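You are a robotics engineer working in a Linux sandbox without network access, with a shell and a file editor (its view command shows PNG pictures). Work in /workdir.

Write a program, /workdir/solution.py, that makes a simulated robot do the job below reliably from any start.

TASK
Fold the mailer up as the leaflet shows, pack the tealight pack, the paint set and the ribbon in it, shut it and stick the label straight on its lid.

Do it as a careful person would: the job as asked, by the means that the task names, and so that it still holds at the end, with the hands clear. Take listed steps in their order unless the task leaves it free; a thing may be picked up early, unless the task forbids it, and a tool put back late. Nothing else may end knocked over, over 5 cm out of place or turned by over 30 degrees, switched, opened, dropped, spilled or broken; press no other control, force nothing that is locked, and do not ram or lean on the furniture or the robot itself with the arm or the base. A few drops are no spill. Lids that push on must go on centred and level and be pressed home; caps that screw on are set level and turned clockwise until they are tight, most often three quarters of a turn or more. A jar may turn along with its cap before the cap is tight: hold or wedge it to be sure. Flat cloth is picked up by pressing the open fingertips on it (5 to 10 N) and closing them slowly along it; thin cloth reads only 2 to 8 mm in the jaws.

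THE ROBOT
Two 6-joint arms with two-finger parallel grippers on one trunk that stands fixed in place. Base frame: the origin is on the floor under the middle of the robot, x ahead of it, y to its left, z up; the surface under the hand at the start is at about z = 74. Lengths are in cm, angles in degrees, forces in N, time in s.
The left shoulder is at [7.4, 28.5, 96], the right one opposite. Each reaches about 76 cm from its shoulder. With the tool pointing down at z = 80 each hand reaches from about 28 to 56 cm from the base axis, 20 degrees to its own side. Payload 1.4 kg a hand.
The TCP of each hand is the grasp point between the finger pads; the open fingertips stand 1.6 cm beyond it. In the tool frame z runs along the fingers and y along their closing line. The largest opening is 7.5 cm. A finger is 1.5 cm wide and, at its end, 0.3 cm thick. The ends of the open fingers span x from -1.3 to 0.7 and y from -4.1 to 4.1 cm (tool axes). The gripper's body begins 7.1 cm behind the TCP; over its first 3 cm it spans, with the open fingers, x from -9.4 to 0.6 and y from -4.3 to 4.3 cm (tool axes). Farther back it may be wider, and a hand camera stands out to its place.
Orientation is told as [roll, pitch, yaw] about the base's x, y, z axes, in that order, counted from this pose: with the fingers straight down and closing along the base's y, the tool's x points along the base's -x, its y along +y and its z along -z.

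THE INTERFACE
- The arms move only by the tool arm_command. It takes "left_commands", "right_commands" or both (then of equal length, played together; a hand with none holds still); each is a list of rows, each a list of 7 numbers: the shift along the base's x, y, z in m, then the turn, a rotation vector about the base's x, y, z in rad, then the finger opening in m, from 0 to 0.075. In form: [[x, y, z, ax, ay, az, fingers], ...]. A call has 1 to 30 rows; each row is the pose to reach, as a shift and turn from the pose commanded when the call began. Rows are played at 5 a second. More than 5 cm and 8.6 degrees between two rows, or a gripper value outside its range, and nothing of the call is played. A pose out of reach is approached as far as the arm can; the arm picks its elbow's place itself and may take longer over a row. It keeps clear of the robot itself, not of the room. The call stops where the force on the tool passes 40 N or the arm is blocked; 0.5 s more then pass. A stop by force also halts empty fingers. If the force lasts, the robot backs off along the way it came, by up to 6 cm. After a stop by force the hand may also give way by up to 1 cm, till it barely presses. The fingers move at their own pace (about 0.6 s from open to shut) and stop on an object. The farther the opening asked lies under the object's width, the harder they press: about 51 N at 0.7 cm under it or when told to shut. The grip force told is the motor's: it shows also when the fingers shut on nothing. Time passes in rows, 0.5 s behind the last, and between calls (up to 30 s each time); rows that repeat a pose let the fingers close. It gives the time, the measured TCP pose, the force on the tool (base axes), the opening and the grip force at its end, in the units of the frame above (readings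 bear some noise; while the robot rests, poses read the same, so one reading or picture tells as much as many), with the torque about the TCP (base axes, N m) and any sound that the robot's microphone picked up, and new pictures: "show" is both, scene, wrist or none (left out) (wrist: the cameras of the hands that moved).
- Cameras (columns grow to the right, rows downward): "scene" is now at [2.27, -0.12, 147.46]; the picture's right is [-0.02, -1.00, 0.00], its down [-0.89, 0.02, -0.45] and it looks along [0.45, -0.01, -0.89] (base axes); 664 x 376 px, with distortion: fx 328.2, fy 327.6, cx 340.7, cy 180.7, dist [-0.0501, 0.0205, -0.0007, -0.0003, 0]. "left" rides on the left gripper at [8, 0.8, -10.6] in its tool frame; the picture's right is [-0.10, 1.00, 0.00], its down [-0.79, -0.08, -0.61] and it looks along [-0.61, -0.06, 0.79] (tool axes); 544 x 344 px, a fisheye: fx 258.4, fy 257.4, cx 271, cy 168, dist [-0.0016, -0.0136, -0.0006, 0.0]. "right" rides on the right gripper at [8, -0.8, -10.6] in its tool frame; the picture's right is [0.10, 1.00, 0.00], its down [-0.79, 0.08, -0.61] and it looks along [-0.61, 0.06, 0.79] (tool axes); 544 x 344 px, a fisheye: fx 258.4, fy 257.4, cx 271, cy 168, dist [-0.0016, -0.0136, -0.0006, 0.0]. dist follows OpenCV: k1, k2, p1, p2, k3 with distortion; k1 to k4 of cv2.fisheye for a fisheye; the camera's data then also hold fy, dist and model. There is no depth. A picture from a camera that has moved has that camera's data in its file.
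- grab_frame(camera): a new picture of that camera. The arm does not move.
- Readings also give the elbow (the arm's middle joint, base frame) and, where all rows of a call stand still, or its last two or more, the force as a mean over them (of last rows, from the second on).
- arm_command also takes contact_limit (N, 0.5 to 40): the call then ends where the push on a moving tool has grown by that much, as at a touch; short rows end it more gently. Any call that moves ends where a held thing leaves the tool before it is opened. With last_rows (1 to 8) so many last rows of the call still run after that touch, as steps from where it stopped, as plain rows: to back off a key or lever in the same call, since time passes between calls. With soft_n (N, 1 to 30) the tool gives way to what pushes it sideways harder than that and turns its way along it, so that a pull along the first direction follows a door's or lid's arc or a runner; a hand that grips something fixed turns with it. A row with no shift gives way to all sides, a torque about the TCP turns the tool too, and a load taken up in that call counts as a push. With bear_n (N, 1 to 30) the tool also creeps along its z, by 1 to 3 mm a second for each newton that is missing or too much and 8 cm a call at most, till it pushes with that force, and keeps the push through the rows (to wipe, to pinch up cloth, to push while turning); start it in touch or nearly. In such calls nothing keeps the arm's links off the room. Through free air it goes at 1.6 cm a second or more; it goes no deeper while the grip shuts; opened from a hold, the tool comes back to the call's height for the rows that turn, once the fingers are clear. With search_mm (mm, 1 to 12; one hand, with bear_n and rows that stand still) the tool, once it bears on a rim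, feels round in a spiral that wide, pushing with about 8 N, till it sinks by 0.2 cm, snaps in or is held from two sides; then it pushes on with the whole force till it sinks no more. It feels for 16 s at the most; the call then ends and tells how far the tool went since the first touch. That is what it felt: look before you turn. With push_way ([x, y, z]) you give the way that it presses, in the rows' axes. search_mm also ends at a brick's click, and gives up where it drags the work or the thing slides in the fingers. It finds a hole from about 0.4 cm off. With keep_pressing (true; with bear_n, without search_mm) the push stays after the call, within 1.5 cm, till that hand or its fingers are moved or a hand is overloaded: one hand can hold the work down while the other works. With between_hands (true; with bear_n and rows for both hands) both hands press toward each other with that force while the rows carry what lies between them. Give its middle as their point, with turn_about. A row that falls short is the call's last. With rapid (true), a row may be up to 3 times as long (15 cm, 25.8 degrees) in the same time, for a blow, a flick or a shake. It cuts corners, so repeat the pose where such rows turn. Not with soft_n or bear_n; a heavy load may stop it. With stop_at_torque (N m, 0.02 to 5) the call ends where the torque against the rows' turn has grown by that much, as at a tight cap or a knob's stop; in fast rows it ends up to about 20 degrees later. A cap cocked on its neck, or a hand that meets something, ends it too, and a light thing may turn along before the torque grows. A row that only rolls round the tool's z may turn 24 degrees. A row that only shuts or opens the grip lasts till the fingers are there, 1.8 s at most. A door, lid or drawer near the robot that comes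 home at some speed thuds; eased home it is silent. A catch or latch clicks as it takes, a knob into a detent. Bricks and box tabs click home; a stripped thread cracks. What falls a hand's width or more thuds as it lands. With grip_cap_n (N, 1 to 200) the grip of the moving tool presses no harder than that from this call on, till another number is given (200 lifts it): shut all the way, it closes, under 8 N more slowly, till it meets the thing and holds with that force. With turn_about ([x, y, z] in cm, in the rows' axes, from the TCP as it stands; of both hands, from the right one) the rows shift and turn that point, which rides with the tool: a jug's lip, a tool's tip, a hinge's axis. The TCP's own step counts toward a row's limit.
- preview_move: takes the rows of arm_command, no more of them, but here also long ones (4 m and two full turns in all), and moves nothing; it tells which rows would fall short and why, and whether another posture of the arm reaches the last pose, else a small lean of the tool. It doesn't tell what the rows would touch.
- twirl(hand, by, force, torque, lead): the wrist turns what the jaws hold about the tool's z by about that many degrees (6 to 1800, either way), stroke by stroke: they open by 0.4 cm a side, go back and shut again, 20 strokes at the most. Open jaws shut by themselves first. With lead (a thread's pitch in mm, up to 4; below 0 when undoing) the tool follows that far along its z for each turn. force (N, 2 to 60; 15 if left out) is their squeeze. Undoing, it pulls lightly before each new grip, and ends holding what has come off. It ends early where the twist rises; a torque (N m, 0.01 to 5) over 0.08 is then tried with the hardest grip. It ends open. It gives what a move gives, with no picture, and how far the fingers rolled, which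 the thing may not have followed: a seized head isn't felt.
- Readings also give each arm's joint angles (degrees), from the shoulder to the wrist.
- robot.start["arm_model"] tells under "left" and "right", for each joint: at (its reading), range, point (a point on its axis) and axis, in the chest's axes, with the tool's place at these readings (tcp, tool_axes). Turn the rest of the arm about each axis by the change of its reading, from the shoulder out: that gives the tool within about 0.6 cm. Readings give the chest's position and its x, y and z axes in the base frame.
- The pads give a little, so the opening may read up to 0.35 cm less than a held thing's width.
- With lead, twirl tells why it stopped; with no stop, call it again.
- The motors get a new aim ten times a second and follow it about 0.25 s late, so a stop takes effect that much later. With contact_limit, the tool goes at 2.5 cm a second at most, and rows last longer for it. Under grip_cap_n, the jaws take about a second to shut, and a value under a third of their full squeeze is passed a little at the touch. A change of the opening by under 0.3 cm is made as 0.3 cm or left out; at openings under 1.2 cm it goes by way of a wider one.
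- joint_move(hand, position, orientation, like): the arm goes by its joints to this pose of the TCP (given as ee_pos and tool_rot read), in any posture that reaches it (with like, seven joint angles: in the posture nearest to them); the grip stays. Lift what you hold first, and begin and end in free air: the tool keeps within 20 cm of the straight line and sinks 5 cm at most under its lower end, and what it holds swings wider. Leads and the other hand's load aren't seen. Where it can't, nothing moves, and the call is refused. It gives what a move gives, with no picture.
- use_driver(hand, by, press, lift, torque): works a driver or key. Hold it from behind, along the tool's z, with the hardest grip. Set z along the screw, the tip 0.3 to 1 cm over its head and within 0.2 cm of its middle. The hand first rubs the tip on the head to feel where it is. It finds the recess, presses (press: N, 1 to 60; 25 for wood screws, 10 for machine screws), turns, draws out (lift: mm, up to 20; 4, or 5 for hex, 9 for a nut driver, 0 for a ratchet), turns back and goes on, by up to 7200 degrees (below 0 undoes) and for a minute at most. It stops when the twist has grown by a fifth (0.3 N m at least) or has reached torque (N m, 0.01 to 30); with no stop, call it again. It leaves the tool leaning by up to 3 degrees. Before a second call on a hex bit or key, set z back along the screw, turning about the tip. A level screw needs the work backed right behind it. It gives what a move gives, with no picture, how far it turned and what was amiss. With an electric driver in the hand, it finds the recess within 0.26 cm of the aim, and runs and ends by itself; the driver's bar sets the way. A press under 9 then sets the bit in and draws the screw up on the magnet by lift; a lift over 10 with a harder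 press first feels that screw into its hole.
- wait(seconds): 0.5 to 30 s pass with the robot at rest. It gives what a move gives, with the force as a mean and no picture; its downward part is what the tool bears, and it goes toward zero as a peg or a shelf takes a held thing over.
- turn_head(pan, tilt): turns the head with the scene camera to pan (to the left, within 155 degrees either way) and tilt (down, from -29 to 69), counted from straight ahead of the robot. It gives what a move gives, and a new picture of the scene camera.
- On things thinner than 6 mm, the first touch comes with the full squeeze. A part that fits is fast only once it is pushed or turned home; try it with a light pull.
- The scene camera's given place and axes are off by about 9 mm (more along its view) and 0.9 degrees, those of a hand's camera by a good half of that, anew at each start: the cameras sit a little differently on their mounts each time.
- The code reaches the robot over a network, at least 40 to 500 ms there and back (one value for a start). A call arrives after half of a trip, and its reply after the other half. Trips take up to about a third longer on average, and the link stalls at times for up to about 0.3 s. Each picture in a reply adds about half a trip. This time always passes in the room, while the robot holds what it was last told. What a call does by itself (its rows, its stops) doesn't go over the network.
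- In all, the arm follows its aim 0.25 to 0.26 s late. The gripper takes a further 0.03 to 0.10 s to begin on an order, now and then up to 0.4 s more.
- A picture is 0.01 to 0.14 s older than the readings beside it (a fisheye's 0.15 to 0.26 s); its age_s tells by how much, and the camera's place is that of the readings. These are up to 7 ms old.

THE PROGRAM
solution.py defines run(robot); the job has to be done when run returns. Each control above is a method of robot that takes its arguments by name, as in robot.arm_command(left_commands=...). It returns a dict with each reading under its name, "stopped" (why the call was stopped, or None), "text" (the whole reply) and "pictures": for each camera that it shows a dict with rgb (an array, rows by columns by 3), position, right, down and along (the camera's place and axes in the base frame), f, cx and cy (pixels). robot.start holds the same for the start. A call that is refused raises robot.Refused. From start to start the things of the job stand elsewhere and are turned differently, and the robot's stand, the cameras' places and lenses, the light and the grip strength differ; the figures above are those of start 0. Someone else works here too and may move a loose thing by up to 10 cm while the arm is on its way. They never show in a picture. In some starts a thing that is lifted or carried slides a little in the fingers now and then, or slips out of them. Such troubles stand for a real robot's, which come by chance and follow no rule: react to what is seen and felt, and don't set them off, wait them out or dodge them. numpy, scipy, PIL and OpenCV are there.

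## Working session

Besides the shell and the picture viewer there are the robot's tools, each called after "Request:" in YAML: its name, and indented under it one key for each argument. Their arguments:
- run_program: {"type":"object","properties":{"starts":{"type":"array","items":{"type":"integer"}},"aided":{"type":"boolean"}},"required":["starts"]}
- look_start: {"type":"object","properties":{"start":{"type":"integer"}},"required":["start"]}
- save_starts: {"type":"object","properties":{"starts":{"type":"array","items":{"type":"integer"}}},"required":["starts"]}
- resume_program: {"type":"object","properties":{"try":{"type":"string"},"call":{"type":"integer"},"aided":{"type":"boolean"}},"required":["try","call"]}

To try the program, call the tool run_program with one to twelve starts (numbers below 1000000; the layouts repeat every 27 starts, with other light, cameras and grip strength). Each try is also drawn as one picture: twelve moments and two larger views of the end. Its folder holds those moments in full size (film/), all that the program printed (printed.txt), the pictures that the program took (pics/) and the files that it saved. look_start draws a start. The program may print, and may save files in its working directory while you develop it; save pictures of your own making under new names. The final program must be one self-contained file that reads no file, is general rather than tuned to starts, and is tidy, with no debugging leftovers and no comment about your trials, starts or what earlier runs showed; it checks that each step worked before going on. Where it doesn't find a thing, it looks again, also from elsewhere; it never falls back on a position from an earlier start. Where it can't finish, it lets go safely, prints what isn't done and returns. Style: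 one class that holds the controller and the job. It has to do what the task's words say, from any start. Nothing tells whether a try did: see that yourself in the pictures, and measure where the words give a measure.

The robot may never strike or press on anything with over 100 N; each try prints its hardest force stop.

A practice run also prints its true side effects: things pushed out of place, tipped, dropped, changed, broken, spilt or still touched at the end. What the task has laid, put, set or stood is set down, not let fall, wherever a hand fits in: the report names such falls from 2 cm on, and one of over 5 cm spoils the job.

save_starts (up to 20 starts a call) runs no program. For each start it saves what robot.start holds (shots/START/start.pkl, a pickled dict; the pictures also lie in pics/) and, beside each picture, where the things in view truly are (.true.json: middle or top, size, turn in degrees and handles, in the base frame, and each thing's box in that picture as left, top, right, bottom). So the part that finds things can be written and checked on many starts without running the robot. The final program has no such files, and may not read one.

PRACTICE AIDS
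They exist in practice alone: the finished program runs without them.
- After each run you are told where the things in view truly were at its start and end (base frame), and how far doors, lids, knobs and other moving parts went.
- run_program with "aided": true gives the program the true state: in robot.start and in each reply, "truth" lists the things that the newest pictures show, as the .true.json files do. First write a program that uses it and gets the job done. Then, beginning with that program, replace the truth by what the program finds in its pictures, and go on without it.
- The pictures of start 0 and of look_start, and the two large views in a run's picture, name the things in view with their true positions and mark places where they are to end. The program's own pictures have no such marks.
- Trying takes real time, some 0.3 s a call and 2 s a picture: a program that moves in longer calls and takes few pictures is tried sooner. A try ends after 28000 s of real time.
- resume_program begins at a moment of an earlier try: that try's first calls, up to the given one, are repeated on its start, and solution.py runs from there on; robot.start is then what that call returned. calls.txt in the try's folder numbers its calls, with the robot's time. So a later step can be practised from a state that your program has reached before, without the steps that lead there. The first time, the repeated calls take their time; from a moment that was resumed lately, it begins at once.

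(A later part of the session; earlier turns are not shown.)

```bash
cd /workdir; cat src/4_fold.py
```

```text
    # ---------------------------------------------------------------- placing the blank, raising the front wall

    def front_hand(self):
        """The hand that can best raise the front wall, and how far that is within its reach."""
        margins = {hand: self.margin(hand, *(self.placed(goal, self.box) for goal in (
            self.straddle(hand, 43), self.pinch(hand, 55, station=4), self.pinch(hand, 120, station=4))))
            for hand in HANDS}
        return max(margins.items(), key=lambda item: item[1])

    def slide_blank(self):
        """Presses the open fingers on the blank and slides it, turned as it is, till its front wall is within reach."""
        x, y, yaw = self.box
        if x > 38.8 and self.front_hand()[1] > 0:
            return
        goal = self.choose_place(ROOM_BLANK, [40, np.clip(y, -9, 9), yaw])
        for _ in range(3):
            if np.linalg.norm((goal - self.box)[:2]) < 1.2:
                return
            touches = {hand: waypoint([1, 0, CARD] - 0.65 * rot[:, 0], rot, 7.5, -5 * UP)
                       for hand in HANDS for rot in [lean(hand, 90, 30, 0)]}
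            hand = max(HANDS, key=lambda hand: self.margin(hand, *(self.placed(touches[hand], box)
                                                                   for box in (self.box, goal))))
            arm, touch = self.arms[hand], touches[hand]
            self.approach(hand, beside(touch, 8 * UP, free=True))
            self.work(hand, [beside(touch, UP), {**touch, "step": 1}])
            arm.held_box = self.box
            for _ in range(6):
                miss = (goal - self.box) * [1, 1, 0]
                if np.linalg.norm(miss) < 0.5:
                    break
                arm.held_box = arm.held_box + miss * min(1.3, 4 / np.linalg.norm(miss))
                self.work(hand, touch, step=1.2, rest=3)
                self.locate()
            arm.held_box = None
            self.work(hand, [touch, beside(touch, UP), beside(touch, 8 * UP)])
            self.stand_by(hand)
            self.locate()
        raise RuntimeError("the blank didn't slide to its place")

    def stand_by(self, *hands):
        """Takes hands aside, out of the scene camera's view of the mailer."""
        self.move(step=4, frame=lambda hand: [np.clip(self.box[0], 38, 42), np.clip(self.box[1], -8, 8), 0],
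                  **{hand: waypoint([-3, 28 * SIDE[hand], 17], lean(hand, 45, 25, 15), free=True) for hand in hands})

    def approach(self, hand, path, *loose):
        """Brings a hand near the mailer, and follows it if it has been moved meanwhile."""
        for _ in range(3):
            self.work(hand, path, step=3.5, rest=2)
            if self.locate(*loose) < 1.5:
                return

    @staticmethod
    def front_axes(hand, angle):
        """The ways up the front wall, into the mailer and along the crease away from that hand."""
        return np.array([[-cos(angle), 0, sin(angle)], [sin(angle), 0, cos(angle)], [0, -SIDE[hand], 0]])

    def straddle(self, hand, angle, press=0, lift=0, span=6.8, **more):
        """One finger stands on the base just behind the front crease, the other at the front wall's edge."""
        up, into, along = self.front_axes(hand, angle)
        rot, heel = facing(along * sin(25) - into * cos(25), -along), [-5.05, 0, CARD] - 4 * along
        tip, force = heel + up * span / 2 - 0.65 * rot[:, 0], [3 if lift else 0, 0, -press]
        return waypoint(tip, rot, push=np.r_[force, np.cross(heel - tip, force) + [0, lift, 0]], **more)

    def pinch(self, hand, angle, press=0, lift=0, height=3.25, station=6, **more):
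        """The fingers have the front wall between them, press its crease on the table and bend it with lift."""
        up, _, along = self.front_axes(hand, angle)
        force = -press * UP
        return waypoint([-5.62, 0, CARD / 2] - station * along + height * up,
                        facing(along * sin(30) - up * cos(30), -along),
                        push=np.r_[force, np.cross(-height * up, force) + [0, lift, 0]], **more)

    def lift_front_edge(self, hand, tilt):
        """Nips the flat front wall between its edge and the base and tilts it up; tells whether it came."""
        top = next((angle for angle in (51, 47, 43)
                    if self.margin(hand, self.placed(self.straddle(hand, angle), self.box)) > 0.5), 39)
        flat = self.straddle(hand, tilt, span=7.2, grip=7.4)
        self.approach(hand, beside(flat, 7 * UP, free=True), "front")
        self.work(hand, beside(flat, 1.5 * UP))
        self.settle(hand)
        self.work(hand, [{**flat, "step": 1}, self.straddle(hand, tilt, 20, span=7.2, grip=7.4)])
        self.work(hand, dict(grip=0), rest=6, grip_cap_n=8)
        self.work(hand, [self.straddle(hand, angle, 20, min(28, 10 + 2 * angle), rows=3)
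                         for angle in np.linspace(3, top, 8)], rest=10)
        lifted = self.width(hand) > 5
        self.work(hand, self.straddle(hand, top, 10, grip=7.5), rest=4, grip_cap_n=200)
        self.work(hand, [self.straddle(hand, top, grip=7.5), beside(self.straddle(hand, 30, grip=7.5), 5 * UP)])
        self.angles["front"] = 25 if lifted else 8
        self.locate("front")
        return self.angles["front"] > 15

    def carry_blank(self, hand, station):
        """The hand that holds the front wall upright carries the blank to the place where it is to be folded."""
        if (abs(self.place - self.box) > [0.8, 1.2, 3]).any():
            lifted = beside(self.pinch(hand, 90, station=station), 0.5 * UP, step=1.2)
            self.work(hand, lifted)
            self.box = self.arms[hand].held_box = self.place
            self.work(hand, lifted, rest=2)
            self.settle(hand)
            self.work(hand, self.pinch(hand, 90, 6, station=station), rest=2)
            self.locate()

    def bend_front(self, hand):
        """Takes the lifted front wall between the fingers and bends it well over; tells whether it was caught."""
        def pinch(*args, **more):
            return self.pinch(hand, *args, station=4, **more)

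        slope = np.clip(self.angles["front"] + 29, 48, 60)
        under = -0.8 * self.front_axes(hand, slope)[1]
        self.work(hand, [pinch(70, height=10, grip=5.4), beside(pinch(slope, height=7.3, grip=5.4), 1.4 * under),
                         beside(pinch(slope, height=3.5, grip=5.4), under, step=1)])
        self.work(hand, pinch(slope, 2, 20, 3.5, rows=5), rest=5)
        pinched = self.width(hand) > 0.12
        if pinched:
            self.work(hand, [pinch(angle, 6, 30, 3.5) for angle in range(65, 121, 5)], rest=3)
            self.work(hand, [pinch(angle, 2) for angle in (110, 100, 90)])
            self.angles["front"] = 90
            self.carry_blank(hand, 4)
            self.work(hand, [pinch(angle, 2) for angle in (78, 70, 62)])
            self.angles["front"] = 62
        self.release_front(hand, 62, 4)
        return pinched

    def hold_front(self):
        """The left hand takes the front wall and holds it upright, pressed on the table."""
        for _ in range(3):
            self.approach("left", self.pinch("left", max(self.angles["front"], 75), height=13, grip=3, free=True))
            angle = self.angles["front"]
            self.work("left", self.pinch("left", angle, height=7.3, grip=3))
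            self.settle("left")
            self.work("left", [self.pinch("left", angle, grip=3, step=1.5), dict(grip=0, rows=2)], rest=3)
            if 0.12 < self.width("left") < 0.7:
                self.arms["left"].held_box, self.angles["front"] = self.box, 90
                self.work("left", [self.pinch("left", a, 6, 18 if angle < 80 else 0) for a in np.linspace(angle, 90, 3)])
                self.carry_blank("left", 6)
                self.work("left", self.pinch("left", 90, 10, 18))
                return
            self.release_front("left", angle)
        raise RuntimeError("the front wall can't be held")

    def release_front(self, hand="left", angle=90, station=6):
        self.work(hand, [self.pinch(hand, angle, station=station), dict(grip=3.2)], rest=3)
        self.work(hand, [self.pinch(hand, angle, height=7.5, station=station, grip=3.2),
                         self.pinch(hand, max(angle, 75), height=13, station=station, grip=3.2)])
        self.arms[hand].held_box = None

    def fold_front(self):
        self.place = self.choose_place(ROOM_RIGHT, [39.5, np.clip(self.box[1], -1, 5), 0])
        for tilt in (-5, -7, -3.5, -6):
            self.locate("front")
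            self.slide_blank()
            hand = self.front_hand()[0]
            self.stand_by(*HANDS)
            if self.lift_front_edge(hand, tilt) and self.bend_front(hand):
                if hand == "right":
                    self.stand_by(hand)
                self.locate("front")
                return self.hold_front()
            self.stand_by(hand)
        raise RuntimeError("the front wall's edge can't be lifted")

    # ---------------------------------------------------------------- back wall, ears and side walls

    def under_lid(self, angle, effort=1):
        """The right fingertips push the lid, and with it the back wall, from behind."""
        radius, yaw, out, back, gap = (np.interp(angle, [23, 45, 65, 90, 120], keys) for keys in (
            [16.2, 12.6, 10.5, 9.8, 8.3], [13, 7, 3, 0, 0], [70, 70, 70, 66, 55], [4, 4, 3, 0, 0],
            [1.6, 1.5, 1.3, 0.9, 0.5]))
        return self.poke("lid", 5.62 + radius, -6, {"back": angle}, turn([0, 0, -yaw]) @ lean("right", 0, out, back),
                         gap, effort * (0.24 * angle + 4.2) / radius)

    def behind_back(self, angle, force):
        out, gap = (np.interp(angle, [90, 120, 150, 165], keys) for keys in ([58, 50, 35, 25], [0.8, 0.5, 0.3, 0.2]))
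        return self.poke("back", 10.92, -5, {"back": angle}, lean("right", 0, out, 0), gap, force)

    def fold_back(self):
        """Tips the blank to get under the lid, and bends the back wall so far over that it stays upright."""
        def hold(*args):
            return self.pinch("left", *args)

        self.work("left", hold(80, 0, 8))
        self.locate()
        under = self.under_lid(23, 0)
        self.work(left=[rolled(hold(80, 0, 8), roll, 14.6) for roll in (8, 16, 24)], right=backed(under, 12, free=True))
        self.work("right", under)
        self.work(left=[rolled(hold(80, 0, 8), 16, 14.6), rolled(hold(82, 0, 10), 8, 14.6), hold(85, 12, 15)],
                  right=[under, under, self.under_lid(23)])
        self.work(left=hold(90, 12, 35), right=[self.under_lid(angle) for angle in (33, 45, 60, 75, 88, 100)])
        self.work(left=[hold(80, 10, 18), hold(65, 8, 5), hold(58, 6, 5), hold(56, 4, 5)],
                  right=[self.under_lid(110), *(self.behind_back(angle, angle / 20) for angle in (120, 130, 140))])
        for angle, force in ((150, 12), (158, 16), (163, 20), (168, 24), (170, 27)):
            self.work("right", self.behind_back(angle, force), rest=3)
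            u, _, height = self.local(self.where("right"))
            if atan(height, u - 5.62) > 156.5:
                break
        self.work("right", {}, rest=12)
        self.work(right=[*(self.behind_back(angle, (angle - 80) / 15) for angle in (150, 135, 120, 105)),
                         self.under_lid(85, 0), self.under_lid(65, 0), backed(self.under_lid(65), 10)],
                  left=[hold(56, 4, 5), hold(60, 7, 5), hold(66, 10, 10), hold(75, 10, 14), hold(90, 10, 18)])
        self.angles.update(back=92, lid=-12, left_back_ear=-33, right_back_ear=-33)
        self.locate("lid", "left_back_ear", "right_back_ear")

    def fold_front_ear(self, hand):
        ear = hand + "_front_ear"

        def push(angle, force=0):
            return self.poke(ear, -8.62, 12.95 * SIDE[hand], {"front": 90, ear: angle}, lean(hand, 90, 25, 0),
                             np.interp(angle, [90, 150], [0.9, 0.5]), force)

        self.approach(hand, backed(push(-25), 9, free=True))
        self.work(hand, [push(-25), *(push(angle, 1 + angle / 70) for angle in [*range(0, 166, 15), 170])], rest=4)
        self.work(hand, [*map(push, (150, 130, 110, 90, 70)), backed(push(70), 9)])
        self.angles[ear] = 90

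    def fold_back_ear(self, hand):
        """Swings the ear forward from behind, then takes a new hold to push it round to the inside."""
        ear, side = hand + "_back_ear", SIDE[hand]

        def swing(angle, force=0):
            yaw, out, back, u, gap = (np.interp(angle, [-25, 5, 50, 90], keys) for keys in (
                [0, -10, -15, -15], [55, 52, 52, 56], [0, 0, 3, 8], [6.7, 6.8, 7.4, 8], [1.2, 1.1, 1, 0.9]))
            return self.poke(ear, u, 13.25 * side, {"back": 89, ear: angle}, lean(hand, yaw, out, back), gap, force)

        def push(angle, force=0):
            out, back, u, wall, gap = (np.interp(angle, [20, 60, 90, 120, 150], keys) for keys in (
                [30, 28, 25, 22, 20], [28, 25, 22, 22, 22], [9, 9, 8.8, 8.4, 7.8], [88, 88, 86, 82, 79],
                [1.5, 1.7, 1.6, 1, 0.5]))
            return self.poke(ear, u, 13.25 * side, {"back": wall, ear: angle}, lean(hand, 100, out, back), gap, force)

        behind = {**swing(-25), "tip": np.array([10.8, 13 * side, 1.5])}
        self.approach(hand, beside(behind, [-3, 8 * side, 12], free=True), "lid")
        self.work(hand, [beside(behind, [0, 3.5 * side, 9]), beside(behind, [0, side, 2.5]), behind,
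                         *(swing(angle, 0.5 + angle / 70) for angle in (-20, 5, 25, 45, 65, 85))], rest=2)
        self.work(hand, [swing(60), swing(30), beside(swing(20), [0, 2.5 * side, 8]), backed(push(20), 9), push(20)])
        self.work(hand, [push(angle, 1 + angle / 70) for angle in (40, 60, 75, 90, 105, 120, 135, 150)], rest=8)
        self.work(hand, [*map(push, (130, 110, 90, 70)), backed(push(70), 8)])
        self.angles[ear] = 90
        self.locate("lid")

    def straighten_back(self):
        """Sets the back wall upright by the lid's edge, and bends the right wing back out of the side flap's way."""
        def fork(lid, yaw, grip, gap, force=0):
            rot = turn([0, 0, yaw]) @ sideways("right", 50, lid)
            return self.poke("lid", 16.5, -7.9, {"back": 90, "lid": lid}, rot, gap, force, grip, 1)

        around, loose = fork(-15, 0, 7.5, 4.5), fork(-12, 0, 5.5, 2.8)
        self.work("right", [beside(around, [0, -10, 2], free=True), around, fork(-8, 15, 3.5, 0.8),
                            fork(-3, 25, 0.9, 0.15, 2)], rest=4)
        self.work("right", [fork(-8, 15, 4, 1.8), loose, beside(loose, [0, -10, 2])])
        self.angles["left_back_ear"] = -33
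        self.locate("lid")

    @staticmethod
    def wall_grip(hand, height=2.2, press=0, **more):
        """The fingers reach down on both sides of that hand's finished side wall."""
        return waypoint([-0.3, 9.47 * SIDE[hand], height], lean(hand, 0, 0, 32), push=-press * UP, **more)

    def roll_side(self, hand):
        """Tips the mailer to get under the side flap and rolls it over the ears."""
        side, holder = SIDE[hand], OTHER[hand]

        def roll(outer, inner, out, grip, gap, force, radius=4.3):
            angles = {hand + "_outer": outer, hand + "_top": inner / 2, hand + "_inner": inner / 2}
            return self.poke(hand + "_inner", -1.3, side * (16.83 + radius), angles, lean(hand, 0, out, 34), gap, force,
                             grip, side, step=1.2)

        if holder == "left":
            tip_up = [rolled(self.pinch(holder, 82, 0, 8), angle, 14.6) for angle in (8, 16)]
            set_down = [rolled(self.pinch(holder, 86, 0, 15), 8, 14.6), self.pinch(holder, 90, 12, 20)]
        else:
            tip_up = [rolled(self.wall_grip(holder, press=3), angle, -9.97) for angle in (7, 14)]
            set_down = [rolled(self.wall_grip(holder, press=5), 7, -9.97), self.wall_grip(holder, press=10)]
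        under = roll(20, 12, 50, 0, 1, 0, 4)
        self.work(**{holder: tip_up, hand: [waypoint([-3, 30 * side, 16], under["rot"], free=True), backed(under, 7)]})
        self.work(hand, under)
        self.work(holder, set_down)
        self.angles.update({f"{hand}_outer": 17, f"{hand}_top": 8, f"{hand}_inner": 7})
        self.locate()
        self.clicks = 0
        self.work(hand, [roll(*keys) for keys in (
            (45, 25, 45, 0, 0.8, 0.8), (70, 40, 35, 0, 0.6, 1.2), (88, 55, 25, 2, 0.4, 1.6), (90, 80, 20, 6, 0.3, 2),
            (90, 105, 15, 5.8, 0.3, 2), (90, 130, 10, 4.6, 0.3, 1))])
        self.work(hand, self.wall_grip(hand, 2.4, 3, grip=3.8), rest=2)
        self.work(hand, self.wall_grip(hand, 2.4, 2), rest=3)
        self.angles.update({f"{hand}_{name}": 90 for name in ("outer", "top", "inner")})

    def press_tabs(self, hand):
        """Presses on the top of the rolled wall till both of its tabs have clicked into the base."""
        for v, force in ((9.3, 12), (9.1, 18), (9.5, 24), (9.3, 28)):
            top = waypoint([-0.3, v * SIDE[hand], 7.5], lean(hand, 0, 0, 32))
            self.work(hand, self.wall_grip(hand, 2.4, grip=3), rest=2)
            self.work(hand, [self.wall_grip(hand, 7.5, grip=3), top], rest=3)
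            self.settle(hand)
            self.work(hand, [beside(top, -0.8 * UP), beside(top, -0.9 * UP, push=-force * UP)], rest=3)
            self.work(hand, top)
            if self.clicks >= 2:
                return
            self.work(hand, [self.wall_grip(hand, 7.5, grip=3.8), self.wall_grip(hand, 0.8, grip=3.8)], rest=2)
            self.work(hand, self.wall_grip(hand, 0.8, 2), rest=3)
        raise RuntimeError(f"the {hand} wall's tabs didn't click home")

    def fold_side(self, hand):
        self.roll_side(hand)
        self.press_tabs(hand)

    def carry_tray(self, goal):
        """The right hand takes the finished wall, carries the mailer to the goal and presses it on the table."""
        for _ in range(3):
            self.approach("right", self.wall_grip("right", 9, grip=3, free=True), "lid")
            self.work("right", self.wall_grip("right", grip=3, step=1.5))
            self.work("right", self.wall_grip("right"), rest=3)
            if 0.5 < self.width("right") < 1.3:
                self.work("right", self.wall_grip("right", 2.8))
                self.box = self.arms["right"].held_box = goal
                self.work("right", [self.wall_grip("right", 2.8, step=1.5), self.wall_grip("right", press=10)], rest=2)
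                self.locate("lid")
                return
            self.let_go_of_tray()
        raise RuntimeError("the side wall can't be held")

    def let_go_of_tray(self):
        self.work("right", [self.wall_grip("right"), dict(grip=3)], rest=2)
        self.work("right", self.wall_grip("right", 10, grip=3))
        self.arms["right"].held_box = None

    def change_hands(self):
        self.release_front()
        self.stand_by(*HANDS)
        self.carry_tray(self.choose_place(ROOM_LEFT, [39, np.clip(self.box[1], -6, 2), 0]))

    def place_tray(self):
        """Sets the finished tray where both arms reach it well."""
        self.stand_by("left")
        self.let_go_of_tray()
        self.stand_by("right")
        goal = self.choose_place(ROOM_TRAY, [40, np.clip(self.box[1], -6, -1), 0])
        self.locate("lid")
        if (abs(goal - self.box) > [1.5, 2, 5]).any():
            self.carry_tray(goal)
            self.let_go_of_tray()
            self.stand_by("right")
```

```bash
cd /workdir; cat src/3_sight.py
```

```text
    # ---------------------------------------------------------------- cameras

    @staticmethod
    def project(camera, points):
        x, y, z = np.moveaxis((np.asarray(points, float) - camera.position) @ camera.axes, -1, 0)
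        k = camera.dist
        if camera.fisheye:
            radius = np.hypot(x, y) + 1e-12
            angle = np.minimum(np.arctan2(radius, z), 1.6)
            t = angle * angle
            scale = angle * (1 + t * (k[0] + t * (k[1] + t * (k[2] + t * k[3])))) / radius
            a, b = x * scale, y * scale
        else:
            a, b = x / np.maximum(z, 1e-3), y / np.maximum(z, 1e-3)
            t = np.minimum(a * a + b * b, 2.5)
            scale = 1 + t * (k[0] + t * (k[1] + t * k[4]))
            a, b = (a * scale + 2 * k[2] * a * b + k[3] * (t + 2 * a * a),
                    b * scale + k[2] * (t + 2 * b * b) + 2 * k[3] * a * b)
        return np.stack([a, b], -1) * camera.focal + camera.centre

    @staticmethod
    def shifted(camera, error):
        return SimpleNamespace(**{**vars(camera), "position": camera.position + error[:3],
                                  "axes": turn(error[3:]) @ camera.axes})

    def hand_camera(self, arm, camera, error):
        tip, rot = self.true_pose(arm, camera.q, error)
        return tip + rot @ (camera.mount[0] + error[12:15]), rot @ turn(error[15:18]) @ camera.mount[1]

    def look(self, name="scene"):
        """A new picture of that camera with the place where the camera truly is."""
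        shot = self.robot.grab_frame(camera=name)["pictures"][name]
        axes = Rotation.from_matrix(np.array([shot["right"], shot["down"], shot["along"]]).T).as_matrix()
        camera = SimpleNamespace(
            rgb=shot["rgb"], position=np.array(shot["position"]), axes=axes, dist=shot["dist"],
            fisheye=shot["model"] == "fisheye", focal=np.array([shot["f"], shot["fy"]]),
            centre=np.array([shot["cx"], shot["cy"]]))
        if name == "scene":
            return self.shifted(camera, self.scene_error)
        arm = self.arms[name]
        camera.q = self.read_joints(name)
        tcp, rot = self.fk(arm, camera.q)[:2]
        camera.mount = rot.T @ (camera.position - tcp) - TIP, rot.T @ axes
        camera.position, camera.axes = self.hand_camera(arm, camera, arm.error)
        return camera

    @staticmethod
    def sample(image, pixels):
        return map_coordinates(np.asarray(image, np.float32), [pixels[..., 1], pixels[..., 0]], order=1)

    @staticmethod
    def channels(camera):
        return np.moveaxis(cv2.GaussianBlur(camera.rgb.astype(np.float32), (0, 0), 0.7) + 4, -1, 0)

    def card_colours(self, camera):
        """Masks of the pink card and the wood, and a picture that is bright on the card."""
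        red, green, blue = self.channels(camera)
        tint, lit = np.log(red * blue / green ** 2), red + green + blue > 150
        return (np.float32(lit & (tint > 0.18) & (tint < 0.9)), np.float32(lit & (tint < 0.05) & (red > 1.2 * blue)),
                red + blue - 2 * green)

    def free_mask(self, camera):
        """The pixels that show the bare table or the card."""
        red, green, blue = self.channels(camera)
        warmth = np.log(red / blue)
        return ((warmth > np.percentile(warmth[self.card_colours(camera)[1] > 0], 70) - 0.26)
                | (red * blue > 1.08 * green ** 2) & (red > 1.15 * green))

    # ---------------------------------------------------------------- seeing the mailer

    def rims(self, angles, eye):
        """Points round each panel, on the face that is seen from eye, in the mailer's frame."""
        rims = []
        for name, rim in RIMS.items():
            points = self.folded(name, np.vstack([[*rim[0], 1], np.c_[rim, np.zeros(len(rim))]]), angles)
            normal = points[0] - points[1]
            rims.append(points[1:] + normal * np.sign((eye - points[1]) @ normal) * CARD / 2)
        return np.vstack(rims)

    @staticmethod
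    def per_panel(points):
        return np.split(points, np.cumsum([len(rim) for rim in RIMS.values()])[:-1])

    def silhouette(self, pixels, shape):
        mask = np.zeros(shape[:2], np.float32)
        for polygon in self.per_panel(np.round(np.clip(pixels, -2000, 2000) * 8).astype(np.int32)):
            cv2.fillPoly(mask, [polygon], 1, shift=3)
        return mask

    def outline(self, pixels, shape):
        """Which of the rims' pixels lie on the mailer's outline, and the way out of it at each."""
        mask = self.silhouette(pixels, shape)
        across = np.vstack([np.roll(rim, -1, 0) - np.roll(rim, 1, 0) for rim in self.per_panel(pixels)])
        across = across[:, ::-1] * [1, -1] / (np.linalg.norm(across, axis=1)[:, None] + 1e-9)
        outward = self.sample(mask, pixels - 3 * across) - self.sample(mask, pixels + 3 * across)
        index = np.nonzero((abs(outward) > 0.9) & (pixels > 5).all(1) & (pixels < np.array(shape[1::-1]) - 5).all(1))[0]
        return index, across[index] * np.sign(outward[index])[:, None]

    def fit_outline(self, camera, draw, guesses, spread):
        """Fits the numbers x for which draw(x), the rims' pixels, follow the card's edges in the picture."""
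        pink, wood, bright = self.card_colours(camera)
        index, across = self.outline(draw(np.zeros(len(spread))), pink.shape)
        score = pink - wood

        def overlap(x):
            pixels = draw(x)[index]
            return sum(gap / abs(gap) * self.sample(score, pixels - gap * across).sum() for gap in (-7, -3, 3, 7))

        x = max(guesses, key=overlap)
        for span in (12, 8, 5, 3, 3):
            pixels = draw(x)
            index, across = self.outline(pixels, pink.shape)
            lines = pixels[index, None] + np.arange(-span - 3, span + 3.01, 0.25)[:, None] * across[:, None]
            profile = self.sample(bright, lines)
            drop = (profile[:, :-6] - profile[:, 6:])[:, 9:-9]
            edge, each = drop.argmax(1) + 12, np.arange(len(lines))
            good = ((self.sample(pink, lines[each, edge - 10]) > 0.9) & (drop.max(1) > 8)
                    & (self.sample(wood, lines[each, edge + 12]) > 0.5))
            if good.sum() < 20:
                return None
            seen = lines[each, edge][good]

            def misses(more):
                return np.r_[((draw(x + more)[index[good]] - seen) * across[good]).sum(1), (x + more) / spread]

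            fit = least_squares(misses, np.zeros(len(x)), loss="soft_l1", f_scale=0.5, ftol=1e-3)
            x = fit.x = x + fit.x
        fit.matched = (abs(fit.fun[:good.sum()]) < 1.2).sum()
        fit.wrong = ((self.sample(wood, pixels[index] - 4 * across) > 0.9)
                     | (self.sample(pink, pixels[index] + 4 * across) > 0.9)).sum()
        return fit

    def fit_mailer(self, camera, loose, reach):
        """Fits the mailer's place, within reach of where it was, and the angles of the loose creases."""
        eye = self.local(camera.position)
        rims = self.rims(self.angles, eye)

        def angles(x):
            return {**self.angles, **{name: self.angles.get(name, 0) + more for name, more in zip(loose, x[3:])}}

        def draw(x):
            return self.project(camera, self.at(self.rims(angles(x), eye) if x[3:].any() else rims, self.box + x[:3]))

        shifts = np.arange(-reach, reach + 0.1, 1.0)
        fit = self.fit_outline(camera, draw, [np.r_[x, y, yaw, np.zeros(len(loose))] for x in shifts for y in shifts
                                              for yaw in np.arange(-reach, reach + 0.1, 2) * 3],
                               np.r_[5, 5, 15, [6] * len(loose)])
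        if fit:
            fit.box, fit.angles = self.box + fit.x[:3], angles(fit.x)
        return fit

    def locate(self, *loose):
        """Looks where the mailer is now and how far the loose creases are bent; gives how far it had moved."""
        for reach in (2, 12):
            fit = self.fit_mailer(self.look(), loose, reach)
            if fit and fit.matched > max(20, 2 * fit.wrong):
                self.box, self.angles = fit.box, fit.angles
                return np.linalg.norm(fit.x[:3] / [1, 1, 4])
        raise RuntimeError("the mailer doesn't look as it should")

    def plan_view(self, camera, image, height, size=0.5):
        """The image as seen from above on a level at this height over the table, and each cell's x and y."""
        x, y = np.meshgrid(np.arange(-10, 110, size), np.arange(-75, 75, size), indexing="ij")
        return self.sample(image, self.project(camera, np.stack([x, y, np.full_like(x, TABLE + height)], -1))), x, y

    def find_blank(self, camera):
        plan, x, y = self.plan_view(camera, self.card_colours(camera)[0], CARD)
        best = 0.75, None
        for yaw in range(-180, 180, 3):
            shape = self.silhouette((FLAT @ turn([0, 0, yaw])[:2, :2].T * 2 + 64)[:, ::-1], (129, 129))
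            _, score, _, (column, row) = cv2.minMaxLoc(cv2.matchTemplate(plan, shape, cv2.TM_CCOEFF_NORMED))
            if score > best[0]:
                best = score, np.array([x[row + 64, 0], y[0, column + 64], yaw])
        return best[1]

    # ---------------------------------------------------------------- seeing the other things

    def thing_mask(self, camera, name):
        """The pixels in that thing's colour; of the tealight pack, only the orange sides stand out."""
        red, green, blue = self.channels(camera)
        if name == "tealight pack":
            return np.uint8((blue < 0.55 * green) & (red > 1.15 * green) & (red < 1.9 * green))
        light = np.median(green[self.card_colours(camera)[1] > 0])
        mask = np.uint8({"paint set": (green > 1.1 * red) & (green > 1.04 * blue) & (green > 25),
                         "ribbon": (red > 1.75 * green) & (red > 50),
                         "label": (blue > 0.8 * red) & (green > 0.87 * red) & (green > 0.85 * light)}[name])
        mask = cv2.morphologyEx(mask, cv2.MORPH_CLOSE, np.ones((3, 3)))
        return cv2.drawContours(mask, cv2.findContours(mask, cv2.RETR_EXTERNAL, cv2.CHAIN_APPROX_NONE)[0], -1, 1, -1)

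    @staticmethod
    def corners(name, margin=0.0):
        """That thing's lower and upper ring of corners about its middle."""
        ring = np.array([[1, 1], [-1, 1], [-1, -1], [1, -1]])
        if name == "ribbon":
            ring = np.array([[cos(angle), sin(angle)] for angle in range(0, 360, 15)])
        return np.array([np.c_[ring, np.full(len(ring), z)] for z in (-1, 1)]) * (np.array(SIZES[name]) / 2 + margin)

    def fit_thing(self, camera, name, mask, centre, rot, ways, guesses=()):
        """Shifts and turns a thing by amounts of the given ways till it covers the mask; a full match scores 1."""
        axes = facing((centre - camera.position) / np.linalg.norm(centre - camera.position), rot @ [0.6, 0.7, 0.1])
        depth, cells = (centre - camera.position) @ axes[:, 2], np.moveaxis(np.mgrid[-100:100, -100:100], 0, -1) / 10
        seen = self.sample(mask, self.project(camera, centre + cells[..., ::-1] @ axes[:, :2].T))
        rings = np.array([self.corners(name), self.corners(name, 0.7)])

        def pose(amounts):
            return centre + amounts @ ways[:, :3], turn(amounts @ ways[:, 3:]) @ rot

        def mismatch(amounts):
            middle, spin = pose(amounts)
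            points = (rings @ spin.T + middle - camera.position) @ axes
            thing, around = np.int32((points[..., :2] / points[..., 2:] * depth * 10 + 100) * 16)
            drawn = np.zeros(seen.shape, np.float32)
            cv2.fillConvexPoly(drawn, cv2.convexHull(np.vstack(around)), -1, shift=4)
            cv2.fillConvexPoly(drawn, cv2.convexHull(np.vstack(thing)), 1, shift=4)
            if name == "tealight pack":
                cv2.fillConvexPoly(drawn, thing[1], -1, shift=4)
            return 1e-3 * amounts @ amounts - (drawn * seen).sum() / max((drawn > 0).sum(), 1)

        amounts = min([np.zeros(len(ways)), *guesses], key=mismatch)
        for size in (1, 0.4):
            simplex = amounts + np.vstack([np.zeros(len(ways)), np.eye(len(ways)) * size])
            fit = minimize(mismatch, amounts, method="Nelder-Mead", options=dict(initial_simplex=simplex, xatol=0.03))
            amounts = fit.x
        return SimpleNamespace(centre=pose(amounts)[0], rot=pose(amounts)[1], score=-fit.fun)

    def plausible(self, camera, name, fit):
        """The tealight pack has a pale, printed top, and a label that isn't on the lid has the dark feeder behind it."""
        red, green, blue = self.channels(camera)
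        grid = np.mgrid[-3:3.1:0.25, -1.5:1.6:0.25, 1:2].reshape(3, -1).T * [1, 1, SIZES[name][2] / 2]
        top, behind = (self.project(camera, points + fit.centre) for points in (grid @ fit.rot.T, grid / 2 + [6, 0, 0]))
        dark, light = np.percentile(self.sample(green, top), [3, 70])
        if name == "tealight pack":
            return np.median(self.sample(blue / red, top)) > 0.66 and dark < 0.85 * light
        return (name != "label" or self.in_tray(fit.centre)
                or self.sample((green < 0.65 * light) & (blue > 0.85 * red) & (green > 12), behind).mean() > 0.6)

    def find_thing(self, camera, name, level):
        """The best match for a thing that lies flat about this high over the table, or None."""
        mask, height = self.thing_mask(camera, name), level + SIZES[name][2] / 2
        plan, x, y = self.plan_view(camera, mask, height)
        _, _, blobs, middles = cv2.connectedComponentsWithStats(np.uint8(plan > 0.3))
        ways = np.diag([1.5, 1.5, 0, 0, 0, 40])[[0, 1, 5]]
        steps, yaws = np.arange(-3, 3.1, 0.5), [0] if name == "ribbon" else np.arange(-90, 90, 18) / 40
        guesses, fits = [np.array([a, b, yaw]) for a in steps for b in steps for yaw in yaws], []
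        for area, (column, row) in zip(blobs[1:, 4] / 4, middles[1:]):
            centre = np.array([x[0, 0] + row / 2, y[0, 0] + column / 2, TABLE + height])
            if 2 < area < 90 and 20 < centre[0] < 80 and abs(centre[1]) < 66 and self.in_tray(centre) == (level == LID_TOP):
                fits.append(self.fit_thing(camera, name, mask, centre, np.eye(3), ways, guesses))
        found = max((fit for fit in fits if fit.score > (0.55 if name == "label" else 0.45)
                     and self.plausible(camera, name, fit)), key=lambda fit: fit.score, default=None)
        if not found:
            return None
        around = self.project(camera, self.corners(name, 1)[0] @ found.rot.T + found.centre + UP)
        if level == BOARD and self.sample(self.free_mask(camera), around).mean() > 0.7:
            return self.find_thing(camera, name, 0)
        found.yaw = (atan(found.rot[1, 0], found.rot[0, 0]) + 90) % 180 - 90
        return found

    def radial(self, hand, point, **more):
        """The waypoint at this point with the tool leaning toward that hand's shoulder as little as reach allows."""
        away = point - self.arms[hand].points[0]
        goals = [waypoint(point, rpy(0, -back, atan(away[1], away[0])), **more) for back in range(5, 61, 5)]
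        return next((goal for goal in goals if self.margin(hand, goal) > 1), None)

    def seek(self, hand, name, level, neighbours=()):
        """Finds a thing with a hand's camera: where the scene camera sees it or its neighbours, else all round."""
        self.park(hand)
        scene = self.look()
        hints = [found.centre[:2] for found in (self.find_thing(scene, each, level) for each in (name, *neighbours))
                 if found]
        round_about = np.array([(45, 26), (62, 28), (60, 48), (42, 50), (34, 36), (52, 38)]) * [1, SIDE[hand]]
        for spot in [*hints, *round_about]:
            away = spot - self.arms[hand].points[0, :2]
            goal = self.radial(hand, np.r_[spot - 6 * away / np.linalg.norm(away), TABLE + level + 10], grip=7.5,
                               free=True)
            if goal:
                self.move(step=3.5, rest=2, **{hand: goal})
                found = self.find_thing(self.look(hand), name, level)
                if found:
                    return found
        raise RuntimeError(f"the {name} was not found")

    def in_tray(self, point):
        return (abs(self.local(point)[:2]) < [6.5, 10]).all()

    def choose_place(self, needs, best):
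        """The place for the mailer nearest to the best one for the arms where the points in needs are clear."""
        self.park(*HANDS)
        camera = self.look()
        free, x, y = self.plan_view(camera, self.free_mask(camera), 0)
        free = cv2.morphologyEx(np.uint8(free > 0.5), cv2.MORPH_CLOSE, np.ones((3, 3)))
        room = (cv2.distanceTransform(free, cv2.DIST_L2, 5) - cv2.distanceTransform(1 - free, cv2.DIST_L2, 5)) / 2
        needs = needs @ turn([0, 0, -best[2]])[:2, :2]

        def cost(place):
            clear = self.sample(room, (needs + place - [x[0, 0], y[0, 0]])[:, ::-1] * 2).min()
            return 8 * max(0, 1.5 - clear) + np.linalg.norm((place - best[:2]) * [2, 1])

        return np.r_[min(np.mgrid[38:43.1:0.5, -12:14.1:0.5].reshape(2, -1).T, key=cost), best[2]]

    # ---------------------------------------------------------------- calibration

    def camera_from_blank(self, camera):
        """Where the camera is if the flat blank lies at self.box, with the weight of that estimate, or None."""
        rims, shifts = self.at(self.rims({}, 100 * UP), self.box), np.arange(-4.2, 4.3, 0.6)
        fit = self.fit_outline(camera, lambda error: self.project(self.shifted(camera, error), rims),
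                               [np.array([x, y, 0, 0, 0, yaw]) for x in shifts for y in shifts for yaw in (-4, 0, 4)],
                               np.full(6, 20))
        if not fit or fit.matched < max(55, 3 * fit.wrong):
            return None
        spread = 2.0 * np.linalg.inv(fit.jac.T @ fit.jac) + np.diag([0.06] * 3 + [0.15] * 3) ** 2
        return self.shifted(camera, fit.x), np.linalg.cholesky(np.linalg.inv(spread)).T

    def find_fingertips(self, cameras):
        """Pixels of the open fingers' tips, which stand dark in every picture of a hand's camera."""
        image = cv2.GaussianBlur(np.median([c.rgb.max(2) for c in cameras], 0).astype(np.float32), (0, 0), 0.6)
        mounted = SimpleNamespace(**{**vars(cameras[0]), "position": cameras[0].mount[0] + TIP,
                                     "axes": cameras[0].mount[1]})
        found = []
        for left, top in self.project(mounted, TIP_CORNERS).astype(int) - 28:
            window = image[top:top + 70, left:left + 56]
            labels = cv2.connectedComponents((window < np.percentile(window, 12) + 45).astype(np.uint8))[1]
            rows, columns = np.nonzero(labels == np.bincount(labels[-1])[1:].argmax() + 1)
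            point = np.array([columns[rows <= rows.min() + 1].mean(), rows.min()])
            line = point + np.arange(-4, 4.01, 0.1)[:, None] * [0, 1]
            profile = self.sample(window, line)
            point = line[np.argmax(profile < (profile[:10].mean() + profile[-10:].mean()) / 2)]
            line = point + [0, 1.5] + np.arange(-5, 5.01, 0.25)[:, None] * [1, 0]
            profile = self.sample(window, line)
            weight = np.clip(min(profile[0], profile[-1]) - profile - 10, 1e-6, None)
            found.append([left + weight @ line[:, 0] / weight.sum(), top + point[1]])
        return mounted, np.array(found)

    def survey_poses(self, hand, count=8):
        """Well-reached poses, as unlike as may be, from which that hand's camera sees the blank."""
        arm, side, random = self.arms[hand], SIDE[hand], np.random.default_rng(0)
        poses, joints = [], []
        for sample in random.uniform([-30, -35, 0, -9, -10, 6], [30, 10, 100, 10, 14, 15], (3000, 6)):
            roll, pitch, yaw, u, v, height = sample
            tip, rot = self.at([u, side * v, height], self.box), rpy(roll, pitch, -side * yaw)
            sight, eye, wrist = rot @ [-0.35, 0, 0.94], tip + rot @ [8, 0, -12.2], tip + rot @ [-4.4, 0, -18]
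            target = self.local(eye + sight * (TABLE - eye[2]) / sight[2])
            q, margin = self.ik(arm, tip, rot)
            if (len(poses) < 60 and np.linalg.norm(target - [3, 0, 0]) < 14 and min(eye[0], wrist[0]) > 23
                    and eye[2] > TABLE + 14 and margin > 2):
                poses.append(waypoint(tip, rot, 7.5, free=True))
                joints.append(q / [10, 15, 20, 20, 20, 30])
        chosen, joints = [0], np.array(joints)
        while len(chosen) < count:
            chosen.append(np.linalg.norm(joints[:, None] - joints[chosen], axis=2).min(1).argmax())
        return [poses[index] for index in sorted(chosen, key=lambda index: joints[index, 0])]

    def calibrate(self, scene, views):
        """Fits both arms, the cameras' mounts and the blank's place to pictures of the blank."""
        fixes = {hand: list(filter(None, map(self.camera_from_blank, views[hand]))) for hand in HANDS}
        scene_fix = self.camera_from_blank(scene)
        if scene_fix is None or min(map(len, fixes.values())) < 4:
            return False
        tips = {hand: self.find_fingertips(views[hand]) for hand in HANDS}
        spread = np.r_[0.6, 0.8, 0.8, 2, 2, 2.5, [0.5] * 3, [0.7] * 3, [0.35] * 3, [0.4] * 3, [0.1] * 3]

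        def moved(camera, change):
            spin, centre = turn([0, 0, change[2]]), np.r_[self.box[:2], 0]
            return spin @ (camera.position - centre) + centre + [*change[:2], 0], spin @ camera.axes, spin

        def gap(position, axes, camera, change):
            seen, seen_axes, spin = moved(camera, change)
            return np.r_[spin.T @ (position - seen), spin.T @ np.degrees(cv2.Rodrigues(axes @ seen_axes.T)[0].ravel())]

        def misses(x):
            out = [gap(scene.position, scene.axes, scene_fix[0], x[42:]) / ([0.8] * 3 + [0.9] * 3)]
            for hand, error in zip(HANDS, (x[:21], x[21:42])):
                out += [weight @ gap(*self.hand_camera(self.arms[hand], seen, error), seen, x[42:])
                        for seen, weight in fixes[hand]]
                mounted, pixels = tips[hand]
                out += [(self.project(self.shifted(mounted, error[12:18]), TIP_CORNERS) - pixels).ravel() / 0.5,
                        error / spread]
            return np.concatenate(out)

        fit = least_squares(misses, np.zeros(45), loss="soft_l1", f_scale=2.0, ftol=1e-4)
        self.arms["left"].error, self.arms["right"].error = fit.x[:21], fit.x[21:42]
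        position, axes, _ = moved(scene_fix[0], fit.x[42:])
        self.scene_error = np.r_[position - scene.position, turn_of(axes @ scene.axes.T)]
        self.box = self.box + fit.x[42:]
        return True

    def survey(self):
        """Finds the blank and calibrates the robot on it; begins again if the blank moves meanwhile."""
        self.park(*HANDS)
        for pan, tilt in ((0, 60), (0, 60), (0, 55), (15, 60), (-15, 60)):
            self.reply = self.robot.turn_head(pan=pan, tilt=tilt)
            scene, views = self.look(), {hand: [] for hand in HANDS}
            self.box = self.find_blank(scene)
            if self.box is None:
                continue
            for hand in HANDS:
                for goal in self.survey_poses(hand):
                    self.move(step=3.5, rest=2, **{hand: goal})
                    views[hand].append(self.look(hand))
                self.park(hand)
            first, last = self.fit_mailer(scene, (), 2), self.fit_mailer(self.look(), (), 2)
            if first and last and abs(first.box - last.box).max() < 0.4 and self.calibrate(scene, views):
                return
        raise RuntimeError("the flat mailer was not found")
```

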